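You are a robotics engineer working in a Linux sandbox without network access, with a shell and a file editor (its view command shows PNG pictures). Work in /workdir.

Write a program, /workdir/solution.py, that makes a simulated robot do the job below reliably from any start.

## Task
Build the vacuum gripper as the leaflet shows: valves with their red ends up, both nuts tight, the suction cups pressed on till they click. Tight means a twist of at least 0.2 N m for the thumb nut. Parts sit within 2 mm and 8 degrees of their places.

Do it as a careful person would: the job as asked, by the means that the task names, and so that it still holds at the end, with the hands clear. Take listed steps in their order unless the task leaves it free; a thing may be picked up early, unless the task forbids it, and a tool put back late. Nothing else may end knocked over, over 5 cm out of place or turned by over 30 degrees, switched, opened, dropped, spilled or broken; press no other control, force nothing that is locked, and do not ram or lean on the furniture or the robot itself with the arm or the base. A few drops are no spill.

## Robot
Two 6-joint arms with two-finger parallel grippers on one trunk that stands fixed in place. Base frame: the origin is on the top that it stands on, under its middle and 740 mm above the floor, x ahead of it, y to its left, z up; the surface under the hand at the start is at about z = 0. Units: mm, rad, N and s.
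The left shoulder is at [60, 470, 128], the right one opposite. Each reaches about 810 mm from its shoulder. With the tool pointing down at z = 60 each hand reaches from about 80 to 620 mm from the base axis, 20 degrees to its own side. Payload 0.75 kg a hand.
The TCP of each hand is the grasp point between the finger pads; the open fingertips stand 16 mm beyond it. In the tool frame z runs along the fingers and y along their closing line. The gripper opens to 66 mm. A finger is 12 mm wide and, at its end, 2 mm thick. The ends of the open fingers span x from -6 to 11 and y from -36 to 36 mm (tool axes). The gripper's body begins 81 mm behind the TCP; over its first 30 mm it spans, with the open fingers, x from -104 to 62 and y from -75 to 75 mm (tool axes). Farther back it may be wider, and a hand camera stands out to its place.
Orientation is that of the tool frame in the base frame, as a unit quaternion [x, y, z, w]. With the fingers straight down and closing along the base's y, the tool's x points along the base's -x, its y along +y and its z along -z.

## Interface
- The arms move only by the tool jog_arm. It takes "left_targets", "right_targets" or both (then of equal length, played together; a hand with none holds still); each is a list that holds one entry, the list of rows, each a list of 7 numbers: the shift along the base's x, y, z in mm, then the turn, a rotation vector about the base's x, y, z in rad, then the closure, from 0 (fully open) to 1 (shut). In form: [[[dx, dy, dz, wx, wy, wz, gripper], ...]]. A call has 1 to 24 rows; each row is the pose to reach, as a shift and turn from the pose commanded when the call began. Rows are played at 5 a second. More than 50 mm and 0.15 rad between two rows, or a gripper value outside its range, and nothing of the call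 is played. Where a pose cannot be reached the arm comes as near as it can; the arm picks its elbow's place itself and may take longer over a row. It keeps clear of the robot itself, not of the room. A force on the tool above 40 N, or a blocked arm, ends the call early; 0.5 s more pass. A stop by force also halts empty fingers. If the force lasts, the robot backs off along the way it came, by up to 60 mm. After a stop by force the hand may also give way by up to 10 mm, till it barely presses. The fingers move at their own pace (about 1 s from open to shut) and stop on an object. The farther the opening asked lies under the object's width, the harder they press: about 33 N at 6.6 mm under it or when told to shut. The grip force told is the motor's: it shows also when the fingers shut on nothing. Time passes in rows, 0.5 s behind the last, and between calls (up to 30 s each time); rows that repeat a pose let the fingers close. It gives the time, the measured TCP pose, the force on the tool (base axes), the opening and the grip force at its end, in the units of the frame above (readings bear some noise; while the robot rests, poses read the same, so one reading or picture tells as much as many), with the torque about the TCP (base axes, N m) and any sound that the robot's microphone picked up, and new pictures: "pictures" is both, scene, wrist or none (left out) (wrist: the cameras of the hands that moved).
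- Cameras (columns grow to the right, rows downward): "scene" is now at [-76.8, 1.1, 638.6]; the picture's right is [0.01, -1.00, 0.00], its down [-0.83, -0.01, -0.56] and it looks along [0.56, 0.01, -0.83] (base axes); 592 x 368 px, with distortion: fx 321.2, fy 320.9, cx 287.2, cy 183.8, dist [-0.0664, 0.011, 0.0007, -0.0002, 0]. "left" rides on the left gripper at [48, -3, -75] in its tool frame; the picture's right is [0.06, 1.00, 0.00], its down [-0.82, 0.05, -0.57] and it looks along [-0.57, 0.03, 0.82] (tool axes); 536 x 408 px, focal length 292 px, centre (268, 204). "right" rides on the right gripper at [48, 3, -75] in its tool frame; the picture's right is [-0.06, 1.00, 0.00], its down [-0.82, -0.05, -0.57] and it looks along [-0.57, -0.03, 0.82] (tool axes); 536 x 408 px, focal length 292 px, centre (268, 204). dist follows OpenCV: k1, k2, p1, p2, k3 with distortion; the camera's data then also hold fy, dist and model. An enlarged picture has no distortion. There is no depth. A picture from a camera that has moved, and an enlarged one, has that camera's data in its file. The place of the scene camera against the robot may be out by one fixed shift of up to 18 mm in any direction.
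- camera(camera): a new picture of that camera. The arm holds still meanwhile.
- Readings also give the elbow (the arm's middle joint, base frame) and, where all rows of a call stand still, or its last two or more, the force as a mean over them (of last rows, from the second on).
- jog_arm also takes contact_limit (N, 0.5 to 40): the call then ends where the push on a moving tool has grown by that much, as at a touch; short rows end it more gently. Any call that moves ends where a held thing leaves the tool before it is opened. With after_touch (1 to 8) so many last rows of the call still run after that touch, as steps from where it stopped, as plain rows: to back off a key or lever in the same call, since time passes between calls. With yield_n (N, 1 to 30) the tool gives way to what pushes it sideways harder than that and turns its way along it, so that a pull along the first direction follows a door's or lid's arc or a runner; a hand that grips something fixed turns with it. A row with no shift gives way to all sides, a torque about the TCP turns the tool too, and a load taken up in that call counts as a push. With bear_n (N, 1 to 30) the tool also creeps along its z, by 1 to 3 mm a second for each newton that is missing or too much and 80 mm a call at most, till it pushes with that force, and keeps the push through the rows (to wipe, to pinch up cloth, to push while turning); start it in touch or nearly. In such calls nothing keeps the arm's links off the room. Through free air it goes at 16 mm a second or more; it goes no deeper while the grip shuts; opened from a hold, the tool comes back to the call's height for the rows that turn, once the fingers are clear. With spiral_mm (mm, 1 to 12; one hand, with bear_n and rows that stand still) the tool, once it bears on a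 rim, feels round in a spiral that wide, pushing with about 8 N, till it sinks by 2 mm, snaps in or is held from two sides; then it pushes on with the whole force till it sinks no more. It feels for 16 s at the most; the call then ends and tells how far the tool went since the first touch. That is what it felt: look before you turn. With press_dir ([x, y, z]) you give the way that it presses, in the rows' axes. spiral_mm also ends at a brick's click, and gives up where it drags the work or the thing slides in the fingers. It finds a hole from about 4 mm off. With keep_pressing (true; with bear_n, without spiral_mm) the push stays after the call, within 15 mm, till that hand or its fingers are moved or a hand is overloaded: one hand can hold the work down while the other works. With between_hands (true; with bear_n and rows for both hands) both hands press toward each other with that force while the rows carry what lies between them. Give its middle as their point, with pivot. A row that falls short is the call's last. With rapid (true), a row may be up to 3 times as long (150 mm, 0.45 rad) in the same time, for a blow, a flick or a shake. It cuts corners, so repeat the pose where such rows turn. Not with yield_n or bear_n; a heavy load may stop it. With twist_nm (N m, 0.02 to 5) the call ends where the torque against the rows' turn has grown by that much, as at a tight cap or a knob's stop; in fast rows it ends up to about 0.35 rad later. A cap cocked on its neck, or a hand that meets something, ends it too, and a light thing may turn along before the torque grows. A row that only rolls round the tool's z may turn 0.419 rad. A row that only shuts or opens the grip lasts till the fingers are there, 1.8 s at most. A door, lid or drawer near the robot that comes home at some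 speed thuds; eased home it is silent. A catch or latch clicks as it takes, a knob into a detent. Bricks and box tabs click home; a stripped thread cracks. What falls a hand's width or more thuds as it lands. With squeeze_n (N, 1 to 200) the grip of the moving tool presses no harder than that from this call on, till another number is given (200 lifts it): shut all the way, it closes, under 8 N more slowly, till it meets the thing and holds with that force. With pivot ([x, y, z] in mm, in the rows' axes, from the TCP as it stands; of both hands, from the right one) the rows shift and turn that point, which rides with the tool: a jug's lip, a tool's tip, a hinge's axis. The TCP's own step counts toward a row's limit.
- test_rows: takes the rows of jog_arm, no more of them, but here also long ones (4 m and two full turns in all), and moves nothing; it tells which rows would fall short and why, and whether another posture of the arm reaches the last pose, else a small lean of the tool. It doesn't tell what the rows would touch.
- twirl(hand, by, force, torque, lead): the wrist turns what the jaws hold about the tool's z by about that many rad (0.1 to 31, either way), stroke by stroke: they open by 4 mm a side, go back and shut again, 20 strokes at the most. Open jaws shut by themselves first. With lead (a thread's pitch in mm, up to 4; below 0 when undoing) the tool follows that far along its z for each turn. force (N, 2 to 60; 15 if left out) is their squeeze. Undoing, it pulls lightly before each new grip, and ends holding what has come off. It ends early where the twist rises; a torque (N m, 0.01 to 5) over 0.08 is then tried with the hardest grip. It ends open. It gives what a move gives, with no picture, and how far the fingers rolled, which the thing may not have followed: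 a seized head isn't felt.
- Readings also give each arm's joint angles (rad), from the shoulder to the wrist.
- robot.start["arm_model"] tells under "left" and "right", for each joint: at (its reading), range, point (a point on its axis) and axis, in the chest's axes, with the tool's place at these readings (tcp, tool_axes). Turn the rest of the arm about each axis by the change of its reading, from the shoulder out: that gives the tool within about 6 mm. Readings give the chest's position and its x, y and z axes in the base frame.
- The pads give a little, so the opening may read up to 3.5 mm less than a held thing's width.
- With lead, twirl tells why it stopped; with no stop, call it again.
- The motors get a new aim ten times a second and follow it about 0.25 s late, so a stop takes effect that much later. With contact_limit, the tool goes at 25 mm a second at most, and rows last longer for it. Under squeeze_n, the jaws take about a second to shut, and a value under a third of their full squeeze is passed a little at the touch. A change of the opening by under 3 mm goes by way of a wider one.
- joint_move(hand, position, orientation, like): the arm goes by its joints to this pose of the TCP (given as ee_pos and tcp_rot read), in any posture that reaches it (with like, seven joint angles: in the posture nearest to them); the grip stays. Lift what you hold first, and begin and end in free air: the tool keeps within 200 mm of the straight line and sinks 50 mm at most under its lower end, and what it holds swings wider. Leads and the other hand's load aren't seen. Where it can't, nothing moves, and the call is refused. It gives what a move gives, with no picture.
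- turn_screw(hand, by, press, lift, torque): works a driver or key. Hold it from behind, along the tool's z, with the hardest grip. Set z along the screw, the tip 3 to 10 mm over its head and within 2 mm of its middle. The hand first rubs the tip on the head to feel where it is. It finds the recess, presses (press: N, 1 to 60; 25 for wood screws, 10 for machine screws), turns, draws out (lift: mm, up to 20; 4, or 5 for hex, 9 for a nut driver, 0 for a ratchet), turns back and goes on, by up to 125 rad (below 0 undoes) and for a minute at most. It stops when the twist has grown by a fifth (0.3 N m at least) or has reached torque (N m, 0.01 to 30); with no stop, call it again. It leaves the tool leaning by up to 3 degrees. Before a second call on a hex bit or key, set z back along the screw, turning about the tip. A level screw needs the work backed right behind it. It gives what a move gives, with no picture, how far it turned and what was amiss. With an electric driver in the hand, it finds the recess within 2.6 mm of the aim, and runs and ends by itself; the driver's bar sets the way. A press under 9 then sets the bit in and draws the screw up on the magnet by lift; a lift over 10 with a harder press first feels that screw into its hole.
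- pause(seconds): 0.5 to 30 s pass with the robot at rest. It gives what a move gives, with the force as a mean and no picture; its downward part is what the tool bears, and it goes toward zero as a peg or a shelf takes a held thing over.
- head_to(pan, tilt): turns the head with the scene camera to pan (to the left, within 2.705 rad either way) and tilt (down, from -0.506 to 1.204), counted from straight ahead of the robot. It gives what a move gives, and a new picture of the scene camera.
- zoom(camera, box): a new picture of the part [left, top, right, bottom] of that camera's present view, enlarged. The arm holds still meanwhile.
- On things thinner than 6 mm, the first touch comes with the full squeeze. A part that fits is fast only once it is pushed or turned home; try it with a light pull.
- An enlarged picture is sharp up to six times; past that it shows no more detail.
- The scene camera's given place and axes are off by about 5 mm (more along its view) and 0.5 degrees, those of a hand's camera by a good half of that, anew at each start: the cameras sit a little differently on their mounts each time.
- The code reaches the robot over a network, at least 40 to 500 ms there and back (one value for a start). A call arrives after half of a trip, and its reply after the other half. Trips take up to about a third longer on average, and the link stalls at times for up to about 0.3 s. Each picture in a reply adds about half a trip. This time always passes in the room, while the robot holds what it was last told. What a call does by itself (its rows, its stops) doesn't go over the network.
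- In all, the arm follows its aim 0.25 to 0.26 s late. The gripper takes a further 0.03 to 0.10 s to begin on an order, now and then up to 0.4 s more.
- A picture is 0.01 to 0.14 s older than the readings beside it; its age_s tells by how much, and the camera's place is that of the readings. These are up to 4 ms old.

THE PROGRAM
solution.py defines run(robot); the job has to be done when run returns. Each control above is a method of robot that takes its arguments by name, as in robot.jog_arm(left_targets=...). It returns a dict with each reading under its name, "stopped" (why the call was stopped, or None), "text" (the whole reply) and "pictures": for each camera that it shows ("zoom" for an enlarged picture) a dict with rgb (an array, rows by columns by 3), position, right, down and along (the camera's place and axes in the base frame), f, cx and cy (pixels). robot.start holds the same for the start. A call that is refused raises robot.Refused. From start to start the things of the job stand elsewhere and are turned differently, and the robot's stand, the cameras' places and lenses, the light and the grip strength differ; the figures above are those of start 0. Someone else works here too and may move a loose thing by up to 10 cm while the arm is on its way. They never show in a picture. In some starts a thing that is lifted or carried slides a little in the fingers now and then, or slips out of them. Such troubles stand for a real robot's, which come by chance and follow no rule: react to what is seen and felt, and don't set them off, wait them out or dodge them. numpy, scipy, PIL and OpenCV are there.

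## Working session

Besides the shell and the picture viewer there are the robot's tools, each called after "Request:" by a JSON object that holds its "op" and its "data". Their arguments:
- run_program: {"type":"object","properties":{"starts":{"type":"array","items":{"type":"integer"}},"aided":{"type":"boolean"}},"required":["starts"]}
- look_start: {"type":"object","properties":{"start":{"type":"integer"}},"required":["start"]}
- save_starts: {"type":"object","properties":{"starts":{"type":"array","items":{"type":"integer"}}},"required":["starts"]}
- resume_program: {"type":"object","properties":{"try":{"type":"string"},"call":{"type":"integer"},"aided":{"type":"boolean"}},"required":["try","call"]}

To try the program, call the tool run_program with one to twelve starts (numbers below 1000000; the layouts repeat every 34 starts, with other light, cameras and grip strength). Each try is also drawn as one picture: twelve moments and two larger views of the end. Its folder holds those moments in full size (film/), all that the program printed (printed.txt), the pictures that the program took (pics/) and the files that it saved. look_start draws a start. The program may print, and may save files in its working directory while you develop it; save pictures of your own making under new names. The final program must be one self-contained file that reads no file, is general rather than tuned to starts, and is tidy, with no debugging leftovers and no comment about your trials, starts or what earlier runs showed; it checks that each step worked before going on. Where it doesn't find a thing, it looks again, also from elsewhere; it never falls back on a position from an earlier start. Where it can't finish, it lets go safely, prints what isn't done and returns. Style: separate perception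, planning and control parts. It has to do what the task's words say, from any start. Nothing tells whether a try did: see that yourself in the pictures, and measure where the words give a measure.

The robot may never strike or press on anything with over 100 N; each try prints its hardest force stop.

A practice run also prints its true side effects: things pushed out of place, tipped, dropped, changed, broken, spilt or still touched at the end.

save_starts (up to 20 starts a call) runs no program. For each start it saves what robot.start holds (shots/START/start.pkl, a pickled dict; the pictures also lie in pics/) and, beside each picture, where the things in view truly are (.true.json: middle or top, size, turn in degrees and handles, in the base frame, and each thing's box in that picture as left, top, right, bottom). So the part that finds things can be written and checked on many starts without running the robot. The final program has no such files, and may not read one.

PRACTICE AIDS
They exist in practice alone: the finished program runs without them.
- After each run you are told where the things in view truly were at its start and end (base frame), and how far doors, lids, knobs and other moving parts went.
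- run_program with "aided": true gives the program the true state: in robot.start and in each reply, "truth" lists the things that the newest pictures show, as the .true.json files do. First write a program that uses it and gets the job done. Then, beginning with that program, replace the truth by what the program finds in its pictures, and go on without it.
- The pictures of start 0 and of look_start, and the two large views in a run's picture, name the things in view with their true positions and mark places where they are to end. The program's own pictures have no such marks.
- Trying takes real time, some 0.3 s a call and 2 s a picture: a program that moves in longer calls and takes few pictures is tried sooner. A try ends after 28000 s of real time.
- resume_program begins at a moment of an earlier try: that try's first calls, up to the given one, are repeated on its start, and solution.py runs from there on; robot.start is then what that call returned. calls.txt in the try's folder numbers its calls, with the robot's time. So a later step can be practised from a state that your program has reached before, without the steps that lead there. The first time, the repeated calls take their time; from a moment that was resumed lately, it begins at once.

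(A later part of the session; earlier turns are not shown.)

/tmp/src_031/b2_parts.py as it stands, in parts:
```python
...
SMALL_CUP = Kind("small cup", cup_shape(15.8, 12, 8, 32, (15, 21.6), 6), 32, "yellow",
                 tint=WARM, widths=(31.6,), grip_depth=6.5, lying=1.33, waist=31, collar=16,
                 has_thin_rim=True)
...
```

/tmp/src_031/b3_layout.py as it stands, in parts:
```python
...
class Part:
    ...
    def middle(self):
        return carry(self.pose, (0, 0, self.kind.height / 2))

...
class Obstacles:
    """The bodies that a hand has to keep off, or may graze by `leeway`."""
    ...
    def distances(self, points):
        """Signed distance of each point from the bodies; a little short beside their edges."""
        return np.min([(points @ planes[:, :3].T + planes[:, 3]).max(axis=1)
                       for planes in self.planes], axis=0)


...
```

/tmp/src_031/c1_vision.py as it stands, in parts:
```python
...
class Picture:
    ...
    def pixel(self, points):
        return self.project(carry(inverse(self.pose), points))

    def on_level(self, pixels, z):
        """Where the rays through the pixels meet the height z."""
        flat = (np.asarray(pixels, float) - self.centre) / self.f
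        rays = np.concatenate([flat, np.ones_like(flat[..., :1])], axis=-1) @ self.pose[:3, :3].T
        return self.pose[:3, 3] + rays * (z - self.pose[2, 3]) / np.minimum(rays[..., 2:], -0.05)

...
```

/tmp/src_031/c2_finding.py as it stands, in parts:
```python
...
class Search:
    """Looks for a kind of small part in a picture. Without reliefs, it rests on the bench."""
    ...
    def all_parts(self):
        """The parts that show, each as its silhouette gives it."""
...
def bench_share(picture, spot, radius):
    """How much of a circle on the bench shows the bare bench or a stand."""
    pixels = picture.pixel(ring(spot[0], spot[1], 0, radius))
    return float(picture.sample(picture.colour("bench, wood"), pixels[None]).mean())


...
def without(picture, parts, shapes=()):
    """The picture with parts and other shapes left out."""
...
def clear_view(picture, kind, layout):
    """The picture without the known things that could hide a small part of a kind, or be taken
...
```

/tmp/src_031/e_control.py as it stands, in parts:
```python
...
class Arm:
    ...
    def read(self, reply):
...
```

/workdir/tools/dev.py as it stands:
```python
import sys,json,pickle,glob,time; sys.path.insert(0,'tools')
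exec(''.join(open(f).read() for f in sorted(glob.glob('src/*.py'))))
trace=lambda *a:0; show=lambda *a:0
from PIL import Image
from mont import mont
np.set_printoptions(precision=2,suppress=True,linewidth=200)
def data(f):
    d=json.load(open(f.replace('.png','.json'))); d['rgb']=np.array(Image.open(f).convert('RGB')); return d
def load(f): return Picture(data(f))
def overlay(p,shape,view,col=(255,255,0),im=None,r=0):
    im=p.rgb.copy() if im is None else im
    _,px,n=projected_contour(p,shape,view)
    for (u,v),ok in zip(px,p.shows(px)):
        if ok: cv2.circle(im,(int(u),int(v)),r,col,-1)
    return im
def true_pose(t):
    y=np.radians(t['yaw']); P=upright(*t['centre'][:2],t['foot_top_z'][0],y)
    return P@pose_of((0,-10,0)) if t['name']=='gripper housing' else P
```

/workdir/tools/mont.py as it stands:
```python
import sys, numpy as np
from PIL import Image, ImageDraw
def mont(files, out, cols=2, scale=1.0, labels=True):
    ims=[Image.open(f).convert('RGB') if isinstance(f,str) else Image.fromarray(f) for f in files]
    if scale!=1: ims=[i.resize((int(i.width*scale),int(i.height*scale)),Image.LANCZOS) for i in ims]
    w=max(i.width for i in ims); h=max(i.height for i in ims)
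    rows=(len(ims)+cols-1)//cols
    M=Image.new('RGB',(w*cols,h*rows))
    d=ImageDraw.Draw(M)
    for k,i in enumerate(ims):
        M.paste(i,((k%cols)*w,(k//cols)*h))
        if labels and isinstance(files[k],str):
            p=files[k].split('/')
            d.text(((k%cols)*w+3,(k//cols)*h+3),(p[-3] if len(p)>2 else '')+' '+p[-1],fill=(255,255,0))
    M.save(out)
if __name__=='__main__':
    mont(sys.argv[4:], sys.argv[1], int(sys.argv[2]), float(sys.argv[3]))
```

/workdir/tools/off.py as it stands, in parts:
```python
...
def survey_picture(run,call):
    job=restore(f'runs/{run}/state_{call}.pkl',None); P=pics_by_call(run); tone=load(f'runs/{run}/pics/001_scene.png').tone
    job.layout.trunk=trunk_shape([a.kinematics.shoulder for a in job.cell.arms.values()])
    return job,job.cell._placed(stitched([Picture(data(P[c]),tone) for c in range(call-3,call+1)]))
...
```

Request:
{"op": "run_program", "data": {"starts": [46,47,48,49,50,51,52,53,68,69,70,71], "aided": true}}

```text
start 46: the program ran to its end; ended at 675 s after 369 calls; force stops 0; side effects: none; picture: runs/031_start46/film.png
truly, at the start (base frame, mm): gripper housing middle [254.0, -42.0, 24.0], turned 15.0 degrees; check valve middle [451.0, 190.0, 11.0], turned 179.0 degrees; check valve middle [549.0, 286.0, 11.0], turned -105.0 degrees; check valve middle [392.0, 163.0, 11.0], turned 44.0 degrees; check valve middle [460.0, 96.0, 11.0], turned -67.0 degrees; check valve middle [435.0, 293.0, 11.0], turned -131.0 degrees; check valve middle [476.0, 236.0, 11.0], turned -50.0 degrees; filter cartridge middle [434.0, 241.0, 11.0], turned 109.0 degrees; ejector cartridge middle [307.0, 413.0, 11.0], turned 91.0 degrees; fiber gasket middle [282.0, 225.0, 16.0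], turned -90.0 degrees; cup plate middle [163.0, -289.0, 21.0], turned 150.0 degrees; thumb nut middle [174.0, 113.0, 10.0], turned 160.0 degrees; thumb nut middle [489.0, -223.0, 10.0], turned -129.0 degrees; large suction cup middle [495.0, -137.0, 18.0], turned -81.0 degrees; large suction cup middle [401.0, -232.0, 18.0], turned 107.0 degrees; large suction cup middle [385.0, -457.0, 18.0], turned -146.0 degrees
truly, at the end (base frame, mm): gripper housing middle [255.0, -41.0, 24.0], turned 15.0 degrees; check valve middle [451.0, 190.0, 11.0], turned 179.0 degrees; check valve middle [549.0, 286.0, 11.0], turned -105.0 degrees; check valve middle [392.0, 163.0, 11.0], turned 44.0 degrees; check valve middle [329.0, -64.0, 21.0], turned -78.0 degrees; check valve middle [435.0, 293.0, 11.0], turned -131.0 degrees; check valve middle [476.0, 236.0, 11.0], turned -50.0 degrees; filter cartridge middle [220.0, -61.0, 17.0], turned -165.0 degrees; ejector cartridge middle [294.0, -41.0, 17.0], turned 16.0 degrees; fiber gasket middle [282.0, 225.0, 16.0], turned -90.0 degrees; cup plate middle [163.0, -289.0, 21.0], turned 150.0 degrees; thumb nut middle [174.0, 113.0, 10.0], turned 160.0 degrees; thumb nut middle [489.0, -223.0, 10.0], turned -129.0 degrees; large suction cup middle [495.0, -137.0, 18.0], turned -81.0 degrees; large suction cup middle [401.0, -232.0, 18.0], turned 107.0 degrees; large suction cup middle [385.0, -457.0, 18.0], turned -146.0 degrees
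Setback: test drop
Setback: the ejector has slipped out of the left hand
Setback: test drop
Setback: the filter has slipped out of the left hand
Setback: the filter isn't where it was seen
Setback: the filter isn't where it was seen
Setback: the filter isn't where it was seen
Setback: the filter isn't where it was seen
Setback: the filter isn't where it was seen
Setback: test drop
Setback: the valve has slipped out of the left hand
Setback: no hand can take the valve where it is
Setback: no hand can take the valve where it is
Setback: no hand can take the valve where it is
Setback: no hand can take the valve where it is
Setback: no hand can take the valve where it is
Setback: no hand can take the valve where it is
Not done: valve, valve, valve, valve, valve, valve, gasket, cup plate, thumb nut, thumb nut, large cup, large cup, large cup, large cup, small cup, small cup

start 47: the program ran to its end; ended at 1123 s after 844 calls; force stops 0; side effects: none; picture: runs/031_start47/film.png
truly, at the start (base frame, mm): gripper housing middle [223.0, -52.0, 24.0], turned -174.0 degrees; check valve middle [475.0, 198.0, 11.0], turned 112.0 degrees; check valve middle [433.0, 357.0, 11.0], turned -146.0 degrees; check valve middle [288.0, 63.0, 11.0], turned 103.0 degrees; check valve middle [354.0, 106.0, 11.0], turned 103.0 degrees; check valve middle [510.0, 155.0, 11.0], turned -21.0 degrees; check valve middle [409.0, 202.0, 11.0], turned 61.0 degrees; filter cartridge middle [421.0, 144.0, 11.0], turned 96.0 degrees; ejector cartridge middle [338.0, 68.0, 11.0], turned -84.0 degrees; fiber gasket middle [293.0, 281.0, 16.0], turned -88.0 degrees; cup plate middle [229.0, -306.0, 24.0], turned -123.0 degrees; thumb nut middle [165.0, 160.0,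 10.0], turned 61.0 degrees; thumb nut middle [441.0, -280.0, 10.0], turned -94.0 degrees; large suction cup middle [413.0, -125.0, 18.0], turned 22.0 degrees; large suction cup middle [486.0, 21.0, 18.0], turned 109.0 degrees; large suction cup middle [424.0, -58.0, 18.0], turned 180.0 degrees
truly, at the end (base frame, mm): gripper housing middle [221.0, -52.0, 24.0], turned -175.0 degrees; fiber gasket middle [221.0, -43.0, 32.0], turned -175.0 degrees; cup plate middle [219.0, -42.0, 45.0], turned 5.0 degrees; thumb nut middle [115.0, -51.0, 49.0], turned 176.0 degrees; thumb nut middle [324.0, -32.0, 49.0], turned -23.0 degrees; large suction cup middle [154.0, -80.0, 60.0], turned 56.0 degrees; large suction cup middle [149.0, -16.0, 60.0], turned 71.0 degrees; large suction cup middle [284.0, -4.0, 60.0], turned 156.0 degrees; large suction cup middle [290.0, -68.0, 60.0], turned -89.0 degrees; small suction cup middle [217.0, -10.0, 58.0], turned -21.0 degrees; small suction cup middle [222.0, -74.0, 58.0], turned 125.0 degrees; plate rest middle [289.0, -345.0, 7.0], turned -98.0 degrees; gasket rest middle [293.0, 281.0, 7.0], turned -88.0 degrees
Setback: test drop
Setback: the filter has slipped out of the left hand
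Setback: test drop
Setback: the valve has slipped out of the left hand
Setback: test drop
Setback: the thumb nut has slipped out of the right hand
Setback: test drop
Setback: the large cup has slipped out of the right hand
Setback: test drop
Setback: the small cup has slipped out of the right hand
The gripper is built.

start 48: the program ran to its end; ended at 1290 s after 939 calls; force stops 0; side effects: none; picture: runs/031_start48/film.png
truly, at the start (base frame, mm): gripper housing middle [274.0, 57.0, 24.0], turned -106.0 degrees; check valve middle [535.0, 499.0, 11.0], turned -24.0 degrees; check valve middle [420.0, 151.0, 11.0], turned -112.0 degrees; check valve middle [323.0, 217.0, 11.0], turned 76.0 degrees; check valve middle [424.0, 344.0, 11.0], turned -62.0 degrees; check valve middle [296.0, -134.0, 11.0], turned 170.0 degrees; check valve middle [139.0, 225.0, 11.0], turned -161.0 degrees; filter cartridge middle [576.0, 340.0, 11.0], turned 162.0 degrees; ejector cartridge middle [460.0, 478.0, 11.0], turned -73.0 degrees; fiber gasket middle [290.0, 367.0, 16.0], turned -87.0 degrees; cup plate middle [104.0, -281.0, 23.0], turned 174.0 degrees; thumb nut middle [441.0, 229.0, 10.0], turned -175.0 degrees; thumb nut middle [422.0, 61.0, 10.0], turned 71.0 degrees; large suction cup middle [550.0, 257.0, 18.0], turned 66.0 degrees; large suction cup middle [409.0, -160.0, 18.0], turned -175.0 degrees; large suction cup middle [553.0, -273.0, 18.0], turned -87.0 degrees
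truly, at the end (base frame, mm): gripper housing middle [274.0, 58.0, 24.0], turned -106.0 degrees; fiber gasket middle [265.0, 60.0, 32.0], turned -106.0 degrees; cup plate middle [264.0, 61.0, 45.0], turned 75.0 degrees; thumb nut middle [292.0, 162.0, 49.0], turned -47.0 degrees; thumb nut middle [236.0, -41.0, 49.0], turned 46.0 degrees; large suction cup middle [313.0, 118.0, 60.0], turned 22.0 degrees; large suction cup middle [277.0, -13.0, 60.0], turned -159.0 degrees; large suction cup middle [251.0, 135.0, 60.0], turned -47.0 degrees; large suction cup middle [215.0, 4.0, 60.0], turned 29.0 degrees; small suction cup middle [233.0, 69.0, 58.0], turned 148.0 degrees; small suction cup middle [295.0, 52.0, 58.0], turned -122.0 degrees; gasket rest middle [290.0, 367.0, 7.0], turned -87.0 degrees; plate rest middle [172.0, -214.0, 7.0], turned -88.0 degrees
Setback: test drop
Setback: the ejector has slipped out of the left hand
solution.py:1131: RuntimeWarning: invalid value encountered in divide
  score = within / np.maximum(visible, 0.75 * inside.sum()) - 0.6 * beside / around.sum()
Setback: the left arm was stopped: stopped in row 2 (left hand): the held thing left the tool; the commanded pose is now the measured one
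Setback: the valve has slipped out of the left hand
Setback: test drop
Setback: the valve has slipped out of the left hand
Setback: test drop
Setback: the gasket has slipped out of the left hand
Setback: test drop
Setback: the thumb nut has slipped out of the left hand
Setback: test drop
Setback: the large cup has slipped out of the right hand
Setback: the fingers don't get hold of the small cup
The gripper is built.

start 49: the program ran to its end; ended at 2939 s after 1478 calls; force stops 0; side effects: none; picture: runs/031_start49/film.png
truly, at the start (base frame, mm): gripper housing middle [220.0, -67.0, 24.0], turned -88.0 degrees; check valve middle [326.0, 47.0, 11.0], turned -80.0 degrees; check valve middle [396.0, -51.0, 11.0], turned -143.0 degrees; check valve middle [393.0, 315.0, 11.0], turned -93.0 degrees; check valve middle [88.0, 86.0, 11.0], turned 112.0 degrees; check valve middle [333.0, 94.0, 11.0], turned 124.0 degrees; check valve middle [331.0, 0.0, 11.0], turned 42.0 degrees; filter cartridge middle [83.0, 19.0, 11.0], turned -178.0 degrees; ejector cartridge middle [439.0, 164.0, 11.0], turned -18.0 degrees; fiber gasket middle [229.0, 259.0, 16.0], turned -92.0 degrees; cup plate middle [235.0, -325.0, 26.0], turned -90.0 degrees; thumb nut middle [397.0, -4.0, 10.0], turned 96.0 degrees; thumb nut middle [474.0, 33.0, 10.0], turned -36.0 degrees; large suction cup middle [440.0, -386.0, 18.0], turned 123.0 degrees; large suction cup middle [456.0, -307.0, 18.0], turned 152.0 degrees; large suction cup middle [433.0, 110.0, 18.0], turned 0.0 degrees
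truly, at the end (base frame, mm): gripper housing middle [222.0, -67.0, 24.0], turned -88.0 degrees; fiber gasket middle [212.0, -68.0, 32.0], turned -88.0 degrees; cup plate middle [212.0, -68.0, 45.0], turned -88.0 degrees; thumb nut middle [215.0, -173.0, 49.0], turned -117.0 degrees; thumb nut middle [208.0, 37.0, 49.0], turned 79.0 degrees; large suction cup middle [183.0, -137.0, 60.0], turned -175.0 degrees; large suction cup middle [242.0, 1.0, 60.0], turned -161.0 degrees; large suction cup middle [178.0, -1.0, 60.0], turned -45.0 degrees; large suction cup middle [247.0, -134.0, 60.0], turned 125.0 degrees; small suction cup middle [111.0, -360.0, 16.0], turned -61.0 degrees; small suction cup middle [180.0, -69.0, 58.0], turned -136.0 degrees; plate rest middle [236.0, -325.0, 7.0], turned -90.0 degrees; gasket rest middle [229.0, 259.0, 7.0], turned -92.0 degrees; parts carton middle [637.0, 390.0, 32.0], turned -90.0 degrees; parts bin middle [625.0, 390.0, 38.0], turned -92.0 degrees; parts carton middle [637.0, 520.0, 32.0], turned -85.0 degrees
Setback: test drop
Setback: the valve has slipped out of the right hand
Setback: test drop
Setback: the large cup has slipped out of the right hand
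Setback: a small cup is nowhere to be seen
Setback: a small cup is nowhere to be seen
Setback: a small cup is nowhere to be seen
Setback: a small cup is nowhere to be seen
Setback: a small cup is nowhere to be seen
Setback: a small cup is nowhere to be seen
Setback: a small cup is nowhere to be seen
Setback: a small cup is nowhere to be seen
Setback: a small cup is nowhere to be seen
Setback: a small cup is nowhere to be seen
Setback: a small cup is nowhere to be seen
Setback: a small cup is nowhere to be seen
Setback: a small cup is nowhere to be seen
Not done: small cup

start 50: the program ran to its end; ended at 1194 s after 982 calls; force stops 0; side effects: none; picture: runs/031_start50/film.png
truly, at the start (base frame, mm): gripper housing middle [233.0, 40.0, 24.0], turned 55.0 degrees; check valve middle [427.0, 19.0, 11.0], turned -112.0 degrees; check valve middle [581.0, 357.0, 11.0], turned 163.0 degrees; check valve middle [466.0, 53.0, 11.0], turned 126.0 degrees; check valve middle [425.0, 80.0, 11.0], turned 66.0 degrees; check valve middle [516.0, 203.0, 11.0], turned -130.0 degrees; check valve middle [400.0, 352.0, 11.0], turned -112.0 degrees; filter cartridge middle [431.0, 179.0, 11.0], turned 159.0 degrees; ejector cartridge middle [433.0, 279.0, 11.0], turned 22.0 degrees; fiber gasket middle [285.0, 345.0, 16.0], turned -90.0 degrees; cup plate middle [158.0, -208.0, 17.0], turned -6.0 degrees; thumb nut middle [165.0, 277.0, 10.0], turned -114.0 degrees; thumb nut middle [381.0, 248.0, 10.0], turned 19.0 degrees; large suction cup middle [371.0, -237.0, 18.0], turned -109.0 degrees; large suction cup middle [412.0, -338.0, 18.0], turned 119.0 degrees; large suction cup middle [412.0, -157.0, 18.0], turned -86.0 degrees
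truly, at the end (base frame, mm): gripper housing middle [232.0, 39.0, 24.0], turned 55.0 degrees; fiber gasket middle [240.0, 33.0, 32.0], turned -125.0 degrees; cup plate middle [240.0, 32.0, 45.0], turned 55.0 degrees; thumb nut middle [179.0, -53.0, 49.0], turned 8.0 degrees; thumb nut middle [301.0, 118.0, 49.0], turned 132.0 degrees; large suction cup middle [175.0, -4.0, 60.0], turned -55.0 degrees; large suction cup middle [253.0, 106.0, 60.0], turned 179.0 degrees; large suction cup middle [305.0, 69.0, 60.0], turned -61.0 degrees; large suction cup middle [227.0, -42.0, 60.0], turned 54.0 degrees; small suction cup middle [266.0, 14.0, 58.0], turned 50.0 degrees; small suction cup middle [214.0, 51.0, 58.0], turned -136.0 degrees; gasket rest middle [285.0, 345.0, 7.0], turned -90.0 degrees; plate rest middle [203.0, -231.0, 7.0], turned -91.0 degrees
Setback: test drop
Setback: the gasket has slipped out of the left hand
Setback: the assembly isn't where it was
Setback: test drop
Setback: the cup plate has slipped out of the right hand
Setback: the assembly isn't where it was
The gripper is built.

start 51: the program ran to its end; ended at 414 s after 244 calls; force stops 0; side effects: none; picture: runs/031_start51/film.png
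truly, at the start (base frame, mm): gripper housing middle [234.0, 71.0, 24.0], turned -7.0 degrees; check valve middle [421.0, -181.0, 11.0], turned 103.0 degrees; check valve middle [492.0, 257.0, 11.0], turned -98.0 degrees; check valve middle [120.0, 270.0, 11.0], turned 150.0 degrees; check valve middle [69.0, 173.0, 11.0], turned 62.0 degrees; check valve middle [475.0, 70.0, 11.0], turned 67.0 degrees; check valve middle [515.0, -111.0, 11.0], turned 97.0 degrees; filter cartridge middle [543.0, 282.0, 11.0], turned -173.0 degrees; ejector cartridge middle [397.0, 67.0, 11.0], turned 11.0 degrees; fiber gasket middle [373.0, 328.0, 16.0], turned -96.0 degrees; cup plate middle [77.0, -246.0, 21.0], turned 139.0 degrees; thumb nut middle [288.0, -109.0, 10.0], turned 105.0 degrees; thumb nut middle [435.0, -3.0, 10.0], turned 36.0 degrees; large suction cup middle [586.0, -248.0, 18.0], turned 79.0 degrees; large suction cup middle [285.0, -279.0, 18.0], turned 127.0 degrees; large suction cup middle [601.0, -355.0, 18.0], turned 89.0 degrees
truly, at the end (base frame, mm): gripper housing middle [234.0, 71.0, 24.0], turned -7.0 degrees; check valve middle [421.0, -181.0, 11.0], turned 103.0 degrees; check valve middle [492.0, 257.0, 11.0], turned -98.0 degrees; check valve middle [120.0, 270.0, 11.0], turned 150.0 degrees; check valve middle [69.0, 173.0, 11.0], turned 62.0 degrees; check valve middle [475.0, 70.0, 11.0], turned 67.0 degrees; check valve middle [515.0, -111.0, 11.0], turned 97.0 degrees; filter cartridge middle [197.0, 66.0, 21.0], turned 167.0 degrees; ejector cartridge middle [270.0, 57.0, 17.0], turned 173.0 degrees; fiber gasket middle [373.0, 328.0, 16.0], turned -96.0 degrees; cup plate middle [77.0, -246.0, 21.0], turned 139.0 degrees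; thumb nut middle [288.0, -109.0, 10.0], turned 105.0 degrees; thumb nut middle [435.0, -3.0, 10.0], turned 36.0 degrees; large suction cup middle [586.0, -248.0, 18.0], turned 79.0 degrees; large suction cup middle [285.0, -279.0, 18.0], turned 127.0 degrees; large suction cup middle [601.0, -355.0, 18.0], turned 89.0 degrees
Setback: test drop
Setback: the ejector has slipped out of the left hand
Setback: test drop
Setback: the filter has slipped out of the left hand
Setback: the filter isn't where it was seen
Setback: the filter isn't where it was seen
Setback: the filter isn't where it was seen
Setback: the filter isn't where it was seen
Setback: the filter isn't where it was seen
Setback: the filter isn't where it was seen
Setback: the filter isn't where it was seen
Setback: the filter isn't where it was seen
Setback: the filter isn't where it was seen
Setback: the filter isn't where it was seen
Setback: the filter isn't where it was seen
Not done: filter, valve, valve, valve, valve, valve, valve, gasket, cup plate, thumb nut, thumb nut, large cup, large cup, large cup, large cup, small cup, small cup

start 52: the program ran to its end; ended at 1013 s after 658 calls; force stops 0; side effects: none; picture: runs/031_start52/film.png
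truly, at the start (base frame, mm): gripper housing middle [178.0, -9.0, 24.0], turned -107.0 degrees; check valve middle [372.0, -37.0, 11.0], turned 141.0 degrees; check valve middle [496.0, -91.0, 11.0], turned -53.0 degrees; check valve middle [454.0, 379.0, 11.0], turned 78.0 degrees; check valve middle [392.0, 389.0, 11.0], turned 149.0 degrees; check valve middle [349.0, 114.0, 11.0], turned -89.0 degrees; check valve middle [340.0, 286.0, 11.0], turned -24.0 degrees; filter cartridge middle [463.0, 306.0, 11.0], turned 5.0 degrees; ejector cartridge middle [339.0, 38.0, 11.0], turned 62.0 degrees; fiber gasket middle [211.0, 300.0, 16.0], turned -93.0 degrees; cup plate middle [268.0, -320.0, 26.0], turned -84.0 degrees; thumb nut middle [490.0, 88.0, 10.0], turned -62.0 degrees; thumb nut middle [412.0, 190.0, 10.0], turned 11.0 degrees; large suction cup middle [444.0, -325.0, 18.0], turned -3.0 degrees; large suction cup middle [461.0, -228.0, 18.0], turned -158.0 degrees; large suction cup middle [478.0, 14.0, 18.0], turned -36.0 degrees
truly, at the end (base frame, mm): gripper housing middle [177.0, -9.0, 24.0], turned -107.0 degrees; fiber gasket middle [168.0, -6.0, 32.0], turned -107.0 degrees; cup plate middle [168.0, -5.0, 45.0], turned -107.0 degrees; thumb nut middle [198.0, 95.0, 49.0], turned 68.0 degrees; thumb nut middle [137.0, -106.0, 49.0], turned 146.0 degrees; large suction cup middle [178.0, -80.0, 60.0], turned 54.0 degrees; large suction cup middle [117.0, -61.0, 60.0], turned -101.0 degrees; large suction cup middle [219.0, 50.0, 60.0], turned 4.0 degrees; large suction cup middle [157.0, 69.0, 60.0], turned -76.0 degrees; small suction cup middle [137.0, 4.0, 58.0], turned 153.0 degrees; small suction cup middle [198.0, -15.0, 58.0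], turned 59.0 degrees; plate rest middle [268.0, -279.0, 7.0], turned -76.0 degrees; gasket rest middle [211.0, 300.0, 7.0], turned -93.0 degrees
Setback: test drop
Setback: the filter has slipped out of the left hand
Setback: test drop
Setback: the cup plate has slipped out of the right hand
Setback: the assembly isn't where it was
The gripper is built.

start 53: the program ran to its end; ended at 984 s after 738 calls; force stops 0; side effects: none; picture: runs/031_start53/film.png
truly, at the start (base frame, mm): gripper housing middle [315.0, 71.0, 24.0], turned -93.0 degrees; check valve middle [427.0, 247.0, 11.0], turned -59.0 degrees; check valve middle [167.0, 200.0, 11.0], turned 76.0 degrees; check valve middle [483.0, 175.0, 11.0], turned -119.0 degrees; check valve middle [488.0, 315.0, 11.0], turned 11.0 degrees; check valve middle [385.0, 242.0, 11.0], turned 48.0 degrees; check valve middle [481.0, 77.0, 11.0], turned -90.0 degrees; filter cartridge middle [205.0, 154.0, 11.0], turned 121.0 degrees; ejector cartridge middle [536.0, 345.0, 11.0], turned -113.0 degrees; fiber gasket middle [285.0, 345.0, 16.0], turned -90.0 degrees; cup plate middle [172.0, -253.0, 20.0], turned -30.0 degrees; thumb nut middle [388.0, 334.0, 10.0], turned -22.0 degrees; thumb nut middle [439.0, 139.0, 10.0], turned 18.0 degrees; large suction cup middle [493.0, -93.0, 18.0], turned -55.0 degrees; large suction cup middle [388.0, -184.0, 18.0], turned 58.0 degrees; large suction cup middle [553.0, -282.0, 18.0], turned 38.0 degrees
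truly, at the end (base frame, mm): gripper housing middle [314.0, 71.0, 24.0], turned -94.0 degrees; fiber gasket middle [303.0, 72.0, 32.0], turned -94.0 degrees; cup plate middle [303.0, 72.0, 45.0], turned -94.0 degrees; thumb nut middle [297.0, -33.0, 49.0], turned 73.0 degrees; thumb nut middle [310.0, 177.0, 49.0], turned 153.0 degrees; large suction cup middle [275.0, 142.0, 60.0], turned -39.0 degrees; large suction cup middle [331.0, 2.0, 61.0], turned 68.0 degrees; large suction cup middle [267.0, 7.0, 60.0], turned 2.0 degrees; large suction cup middle [339.0, 138.0, 60.0], turned 157.0 degrees; small suction cup middle [335.0, 70.0, 58.0], turned 143.0 degrees; small suction cup middle [271.0, 74.0, 58.0], turned 114.0 degrees; gasket rest middle [285.0, 345.0, 7.0], turned -90.0 degrees; plate rest middle [246.0, -258.0, 7.0], turned -93.0 degrees
Setback: test drop
Setback: the ejector has slipped out of the left hand
Setback: test drop
Setback: the filter has slipped out of the left hand
Setback: test drop
Setback: the valve has slipped out of the left hand
Setback: the right arm was stopped: stopped in row 1 (right hand): the held thing left the tool; the commanded pose is now the measured one
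Setback: the cup plate has slipped out of the right hand
The gripper is built.

start 68: the program ran to its end; ended at 1249 s after 749 calls; force stops 0; side effects: none; picture: runs/031_start68/film.png
truly, at the start (base frame, mm): gripper housing middle [301.0, 29.0, 24.0], turned -83.0 degrees; check valve middle [500.0, 249.0, 11.0], turned -127.0 degrees; check valve middle [421.0, 37.0, 11.0], turned 100.0 degrees; check valve middle [504.0, 72.0, 11.0], turned -6.0 degrees; check valve middle [72.0, 143.0, 11.0], turned -35.0 degrees; check valve middle [544.0, 244.0, 11.0], turned -18.0 degrees; check valve middle [408.0, 313.0, 11.0], turned 34.0 degrees; filter cartridge middle [480.0, 383.0, 11.0], turned 17.0 degrees; ejector cartridge middle [473.0, 144.0, 11.0], turned -20.0 degrees; fiber gasket middle [272.0, 309.0, 16.0], turned -90.0 degrees; cup plate middle [187.0, -286.0, 24.0], turned 83.0 degrees; thumb nut middle [154.0, 101.0, 10.0], turned -130.0 degrees; thumb nut middle [424.0, 229.0, 10.0], turned -137.0 degrees; large suction cup middle [454.0, -105.0, 18.0], turned -79.0 degrees; large suction cup middle [498.0, 21.0, 18.0], turned -4.0 degrees; large suction cup middle [494.0, -350.0, 18.0], turned -65.0 degrees
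truly, at the end (base frame, mm): gripper housing middle [301.0, 29.0, 24.0], turned -83.0 degrees; fiber gasket middle [291.0, 28.0, 32.0], turned -83.0 degrees; cup plate middle [292.0, 28.0, 45.0], turned 97.0 degrees; thumb nut middle [303.0, -76.0, 49.0], turned -25.0 degrees; thumb nut middle [279.0, 132.0, 49.0], turned -8.0 degrees; large suction cup middle [331.0, -36.0, 60.0], turned 7.0 degrees; large suction cup middle [316.0, 99.0, 60.0], turned -13.0 degrees; large suction cup middle [268.0, -43.0, 60.0], turned -42.0 degrees; large suction cup middle [252.0, 92.0, 60.0], turned 113.0 degrees; small suction cup middle [260.0, 24.0, 58.0], turned -46.0 degrees; small suction cup middle [324.0, 32.0, 58.0], turned -98.0 degrees; gasket rest middle [272.0, 309.0, 7.0], turned -90.0 degrees; plate rest middle [244.0, -229.0, 7.0], turned -90.0 degrees
Setback: test drop
Setback: the valve has slipped out of the right hand
Setback: test drop
Setback: the gasket has slipped out of the left hand
Setback: test drop
Setback: the cup plate has slipped out of the right hand
Setback: test drop
Setback: the thumb nut has slipped out of the left hand
Setback: test drop
Setback: the large cup has slipped out of the right hand
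Setback: test drop
Setback: the small cup has slipped out of the right hand
The gripper is built.

start 69: the program ran to its end; ended at 1154 s after 813 calls; force stops 0; side effects: none; picture: runs/031_start69/film.png
truly, at the start (base frame, mm): gripper housing middle [290.0, -40.0, 24.0], turned -90.0 degrees; check valve middle [139.0, 215.0, 11.0], turned -73.0 degrees; check valve middle [493.0, 141.0, 11.0], turned 61.0 degrees; check valve middle [457.0, 253.0, 11.0], turned -97.0 degrees; check valve middle [441.0, 121.0, 11.0], turned -138.0 degrees; check valve middle [513.0, -124.0, 11.0], turned 161.0 degrees; check valve middle [406.0, 90.0, 11.0], turned 14.0 degrees; filter cartridge middle [430.0, 321.0, 11.0], turned -108.0 degrees; ejector cartridge middle [412.0, 212.0, 11.0], turned 55.0 degrees; fiber gasket middle [291.0, 255.0, 16.0], turned -94.0 degrees; cup plate middle [344.0, -346.0, 26.0], turned -96.0 degrees; thumb nut middle [456.0, -36.0, 10.0], turned -131.0 degrees; thumb nut middle [130.0, -45.0, 10.0], turned -171.0 degrees; large suction cup middle [400.0, 33.0, 18.0], turned 171.0 degrees; large suction cup middle [140.0, -262.0, 18.0], turned 141.0 degrees; large suction cup middle [429.0, -164.0, 18.0], turned 86.0 degrees
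truly, at the end (base frame, mm): gripper housing middle [291.0, -40.0, 24.0], turned -90.0 degrees; fiber gasket middle [282.0, -39.0, 32.0], turned -90.0 degrees; cup plate middle [282.0, -39.0, 45.0], turned -90.0 degrees; thumb nut middle [280.0, -145.0, 49.0], turned -154.0 degrees; thumb nut middle [281.0, 65.0, 49.0], turned 2.0 degrees; large suction cup middle [314.0, 29.0, 60.0], turned 156.0 degrees; large suction cup middle [249.0, -107.0, 60.0], turned 141.0 degrees; large suction cup middle [250.0, 29.0, 60.0], turned 131.0 degrees; large suction cup middle [313.0, -107.0, 60.0], turned -62.0 degrees; small suction cup middle [250.0, -39.0, 58.0], turned -56.0 degrees; small suction cup middle [314.0, -39.0, 58.0], turned 69.0 degrees; plate rest middle [317.0, -368.0, 7.0], turned -78.0 degrees; gasket rest middle [291.0, 255.0, 7.0], turned -94.0 degrees
Setback: test drop
Setback: the ejector has slipped out of the left hand
Setback: test drop
Setback: the valve has slipped out of the left hand
Setback: test drop
Setback: the cup plate has slipped out of the right hand
Setback: test drop
Setback: the thumb nut has slipped out of the right hand
Setback: test drop
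Setback: the large cup has slipped out of the right hand
The gripper is built.

start 70: the program ran to its end; ended at 1056 s after 777 calls; force stops 0; side effects: none; picture: runs/031_start70/film.png
truly, at the start (base frame, mm): gripper housing middle [277.0, -30.0, 24.0], turned -90.0 degrees; check valve middle [502.0, 9.0, 11.0], turned 70.0 degrees; check valve middle [399.0, 183.0, 11.0], turned 162.0 degrees; check valve middle [433.0, 221.0, 11.0], turned -59.0 degrees; check valve middle [374.0, 260.0, 11.0], turned 151.0 degrees; check valve middle [464.0, -12.0, 11.0], turned 107.0 degrees; check valve middle [514.0, 268.0, 11.0], turned -123.0 degrees; filter cartridge middle [334.0, 122.0, 11.0], turned 92.0 degrees; ejector cartridge middle [399.0, -33.0, 11.0], turned 0.0 degrees; fiber gasket middle [209.0, 267.0, 16.0], turned -70.0 degrees; cup plate middle [141.0, -280.0, 22.0], turned 5.0 degrees; thumb nut middle [453.0, 84.0, 10.0], turned 58.0 degrees; thumb nut middle [390.0, -323.0, 10.0], turned -11.0 degrees; large suction cup middle [480.0, -192.0, 18.0], turned 169.0 degrees; large suction cup middle [371.0, -203.0, 18.0], turned 122.0 degrees; large suction cup middle [495.0, -258.0, 18.0], turned 14.0 degrees
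truly, at the end (base frame, mm): gripper housing middle [276.0, -32.0, 24.0], turned -90.0 degrees; fiber gasket middle [267.0, -33.0, 32.0], turned -90.0 degrees; cup plate middle [265.0, -33.0, 45.0], turned 90.0 degrees; thumb nut middle [266.0, 73.0, 49.0], turned -174.0 degrees; thumb nut middle [266.0, -137.0, 49.0], turned 130.0 degrees; large suction cup middle [233.0, 35.0, 60.0], turned 139.0 degrees; large suction cup middle [297.0, -101.0, 60.0], turned 107.0 degrees; large suction cup middle [233.0, -101.0, 60.0], turned 45.0 degrees; large suction cup middle [297.0, 35.0, 60.0], turned -162.0 degrees; small suction cup middle [297.0, -33.0, 58.0], turned 161.0 degrees; small suction cup middle [233.0, -33.0, 58.0], turned 123.0 degrees; plate rest middle [235.0, -355.0, 7.0], turned -91.0 degrees; gasket rest middle [209.0, 267.0, 7.0], turned -70.0 degrees
Setback: test drop
Setback: the filter has slipped out of the left hand
Setback: the filter isn't where it was seen
Setback: test drop
Setback: the cup plate has slipped out of the right hand
Setback: the assembly isn't where it was
Setback: the cup plate isn't in its place
Setback: the assembly isn't where it was
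Setback: test drop
Setback: the thumb nut has slipped out of the right hand
Setback: test drop
Setback: the small cup has slipped out of the right hand
The gripper is built.

start 71: the program ran to its end; ended at 968 s after 693 calls; force stops 0; side effects: none; picture: runs/031_start71/film.png
truly, at the start (base frame, mm): gripper housing middle [290.0, 60.0, 24.0], turned -90.0 degrees; check valve middle [487.0, 44.0, 11.0], turned 173.0 degrees; check valve middle [519.0, 416.0, 11.0], turned 14.0 degrees; check valve middle [464.0, 224.0, 11.0], turned 86.0 degrees; check valve middle [439.0, 46.0, 11.0], turned -104.0 degrees; check valve middle [474.0, 320.0, 11.0], turned 32.0 degrees; check valve middle [402.0, 197.0, 11.0], turned 97.0 degrees; filter cartridge middle [385.0, 264.0, 11.0], turned 58.0 degrees; ejector cartridge middle [376.0, 333.0, 11.0], turned -139.0 degrees; fiber gasket middle [218.0, 346.0, 16.0], turned -74.0 degrees; cup plate middle [179.0, -252.0, 26.0], turned -114.0 degrees; thumb nut middle [546.0, 356.0, 10.0], turned 128.0 degrees; thumb nut middle [407.0, 124.0, 10.0], turned 125.0 degrees; large suction cup middle [144.0, 109.0, 18.0], turned 31.0 degrees; large suction cup middle [425.0, -262.0, 18.0], turned 81.0 degrees; large suction cup middle [406.0, -116.0, 18.0], turned -177.0 degrees
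truly, at the end (base frame, mm): gripper housing middle [290.0, 62.0, 24.0], turned -91.0 degrees; fiber gasket middle [281.0, 62.0, 32.0], turned -91.0 degrees; cup plate middle [281.0, 63.0, 45.0], turned -91.0 degrees; thumb nut middle [278.0, -43.0, 49.0], turned -149.0 degrees; thumb nut middle [282.0, 167.0, 49.0], turned -108.0 degrees; large suction cup middle [314.0, 130.0, 60.0], turned 76.0 degrees; large suction cup middle [312.0, -5.0, 60.0], turned 110.0 degrees; large suction cup middle [250.0, 132.0, 60.0], turned -141.0 degrees; large suction cup middle [248.0, -4.0, 60.0], turned 111.0 degrees; small suction cup middle [249.0, 64.0, 58.0], turned -145.0 degrees; small suction cup middle [313.0, 62.0, 58.0], turned 63.0 degrees; gasket rest middle [218.0, 345.0, 7.0], turned -74.0 degrees; plate rest middle [217.0, -248.0, 7.0], turned -91.0 degrees
Setback: test drop
Setback: the filter has slipped out of the left hand
Setback: the filter isn't where it was seen
Setback: test drop
Setback: the cup plate has slipped out of the right hand
Setback: test drop
Setback: the large cup has slipped out of the right hand
Setback: test drop
Setback: the small cup has slipped out of the right hand
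The gripper is built.
```

```bash
cd /workdir; R=runs/031_start49; grep -n "survey\|DROP\|FETCH small\|FETCH large" $R/log.txt | cut -c1-170 | head -24; ls $R | grep survey | head -8;  python tools/mont.py v/a.png 2 0.7 $(ls $R/o_*survey* | sed -n '1p;5p')
```

```text
1:   0.0 #0 DROPS {'valve': 2, 'large cup': 2}
6:  74.2 #34 survey gas98 cup99 lar98 lar97 lar97 lar96 sma88 eje67 thu91 thu83 fil90 val89 val88 val87 val86 val86 val83 1 4
104: 316.9 #182 DROPPED valve [303. -16.  89.] 4 16
108: 322.2 #188 survey gas98 cup99 lar98 lar97 lar97 lar97 sma88 thu91 thu84 val88 val(lying)87 val86 val58 1 4
249: 698.8 #423 survey lar97 lar97 lar97 lar96 sma88 thu90 thu85 3 4
350:1009.3 #586 FETCH large cup left tilt 0 41.8 7.0 upright [430. 105.  18.] seat [-68. -32.]
368:1048.5 #610 FETCH large cup right tilt 0 41.8 7.0 upright [ 450. -310.   18.] seat [-68.  32.]
385:1088.4 #636 FETCH large cup right tilt 0 41.8 7.0 upright [ 433. -389.   18.] seat [ 68. -32.]
394:1114.7 #652 DROPPED large cup [ 408. -324.  125.] 5 15
400:1118.7 #658 survey lar98 lar97 sma87 3 4
401:1118.7 #658 FETCH large cup right tilt 0 41.8 7.0 upright [ 406. -325.   18.] seat [ 68. -32.]
420:1155.4 #681 FETCH large cup right tilt 0 41.8 7.0 upright [ 338. -200.   18.] seat [68. 32.]
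443:1312.2 #761 survey sma88 3 4
444:1312.2 #761 FETCH small cup right tilt 0 31.6 7.0 upright [ 464. -130.   16.] seat [  0. -32.]
466:1478.1 #844 survey  3 4
471:1610.5 #902 survey  3 4
476:1743.3 #960 survey  3 4
481:1876.4 #1018 survey  3 4
485:2009.2 #1076 survey  2 4
490:2142.2 #1134 survey  3 4
494:2275.0 #1192 survey  2 4
499:2407.9 #1250 survey  3 4
504:2540.4 #1308 survey  3 4
509:2673.2 #1366 survey  3 4
o_0034_survey.jpg
o_0188_survey.jpg
o_0423_survey.jpg
o_0658_survey.jpg
o_0761_survey.jpg
o_0844_survey.jpg
o_0902_survey.jpg
o_0960_survey.jpg
```

View /workdir/v/a.png

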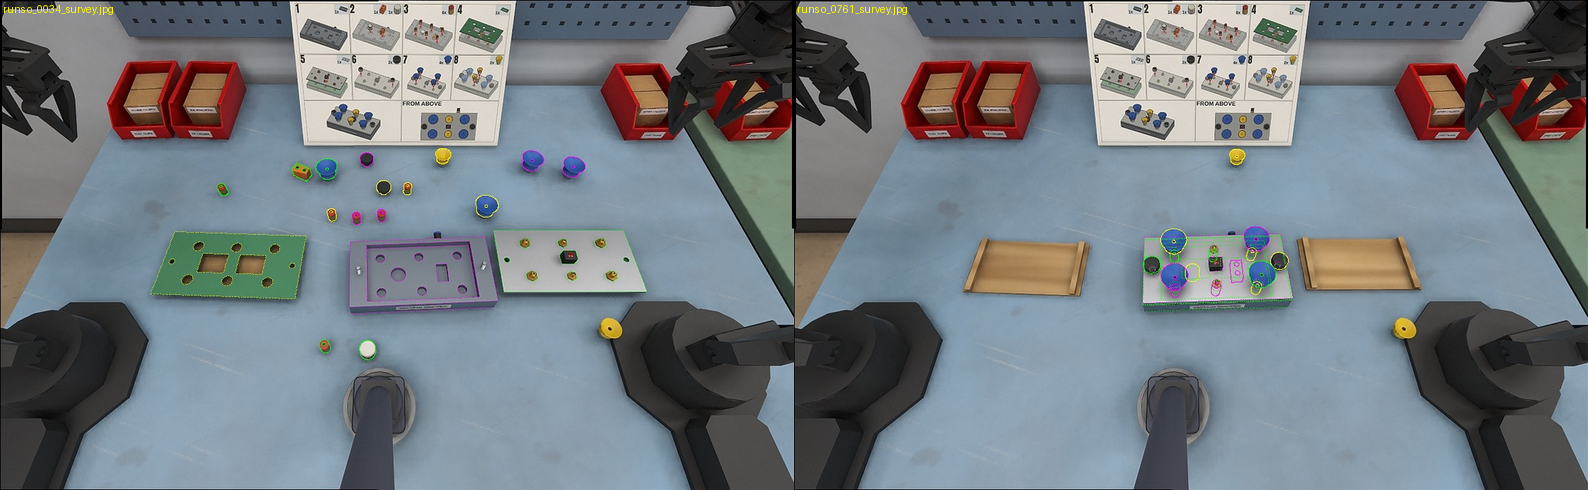

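```bash
cd /workdir; grep "FETCH small" runs/026_start15/log.txt | cut -c1-150; cat tools/off.py | head -60
```

```text
 681.0 #444 FETCH small cup right tilt 0 31.6 7.0 upright [ 473. -133.   16.] seat [  0. -32.]
 694.5 #448 FETCH small cup right tilt 0 31.6 7.0 upright [ 463. -130.   14.] seat [ 0. 32.]
 713.5 #464 FETCH small cup right tilt 16 31.6 7.0 upright [ 104. -361.   16.] seat [  0. -32.]
import os; os.chdir('/workdir')
exec(open('tools/dev.py').read())
os.chdir('/tmp'); exec(open('/workdir/tools/harness.py').read()); os.chdir('/workdir')
trace=lambda *a:print(*a); SHOWN=[]
def show(name,p,*things):
    im=p.rgb.copy()
    for k,(sh,v) in enumerate(things): overlay(p,sh,v,[(255,255,0),(0,255,0),(255,0,255)][k%3],im)
    SHOWN.append(im)
def pics_by_call(run):
    calls=[l.split() for l in open(f'runs/{run}/calls.txt')]
    calls=[int(c[0]) for c in calls if c[-1] in('camera','zoom','head_to')]
    fs=sorted([f for f in glob.glob(f'runs/{run}/pics/*.png') if not os.path.basename(f).startswith('000')],key=lambda f:int(os.path.basename(f).split('_')[0]))
    return dict(zip(calls[::-1],fs[::-1]))
def state_before(run,call):
    n=max(k for k in (int(f.split('_')[-1][:-4]) for f in glob.glob(f'runs/{run}/state_*.pkl')) if k<call)
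    return restore(f'runs/{run}/state_{n}.pkl',None)
def hand_picture(run,call,job=None,opening=None):
    job=job or state_before(run,call); f=pics_by_call(run)[call]; arm=job.cell.arms[f.split('_')[-1][:-4]]
    p=Picture(data(f),load(f'runs/{run}/pics/000_{arm.name}.png').tone); m=arm.model; arm.joints=m.kinematics.solve(p.read_pose@inverse(m.read_mount)); p.pose=m.camera(arm.joints)
    p.cover(Shape(whole_fingers((opening or arm.opening)+1)),arm.tool,4)
    return job,arm,p
def scene_picture(run,call,job=None):
    job=job or state_before(run,call); p=Picture(data(pics_by_call(run)[call]),load(f'runs/{run}/pics/001_scene.png').tone); p.pose=job.cell.scene_correction@p.read_pose
    return job,p
D=np.array([1,1,1,57,57,57])
def survey_picture(run,call):
    job=restore(f'runs/{run}/state_{call}.pkl',None); P=pics_by_call(run); tone=load(f'runs/{run}/pics/001_scene.png').tone
    job.layout.trunk=trunk_shape([a.kinematics.shoulder for a in job.cell.arms.values()])
    return job,job.cell._placed(stitched([Picture(data(P[c]),tone) for c in range(call-3,call+1)]))
def first_call(run): return min(int(f.split('_')[-1][:-4]) for f in glob.glob(f'runs/{run}/state_*.pkl'))
```

```bash
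cd /workdir; cat > /tmp/q.py <<'EOF'
exec(open('/workdir/tools/off.py').read())
job,p=survey_picture('031_start49',844); L=job.layout
print([a.kinematics.shoulder for a in job.cell.arms.values()])
pic=clear_view(p,SMALL_CUP,L)
room=Obstacles(L.furniture+[L.trunk],[])
for part in Search(without(pic,L.large_parts),SMALL_CUP).all_parts():
    print(part.middle,part.score,part.rest,bench_share(pic,part.middle,32),room.distances(part.middle[None]))
im=p.rgb.copy(); 
for s in L.trunk.solids:
    px=p.pixel(s.corners); cv2.polylines(im,[cv2.convexHull(px.astype(np.int32))],True,(255,255,0),1)
cv2.imwrite('v/a.png',cv2.resize(im[380:,:,::-1],None,fx=1.5,fy=1.5,interpolation=cv2.INTER_CUBIC))
for px in [(205,480),(208,490),(185,432)]: print(p.on_level(np.array(px),15))
EOF
python /tmp/q.py
```

```text
[array([ 59.9, 470. , 128. ]), array([  60. , -470. ,  128.1])]
[ 104.62 -362.45   16.  ] 0.9586419289682703 upright 0.625 [2.4]
[104.16 368.69  15.  ]
[ 93.26 361.83  15.  ]
[159.6  409.97  15.  ]
```

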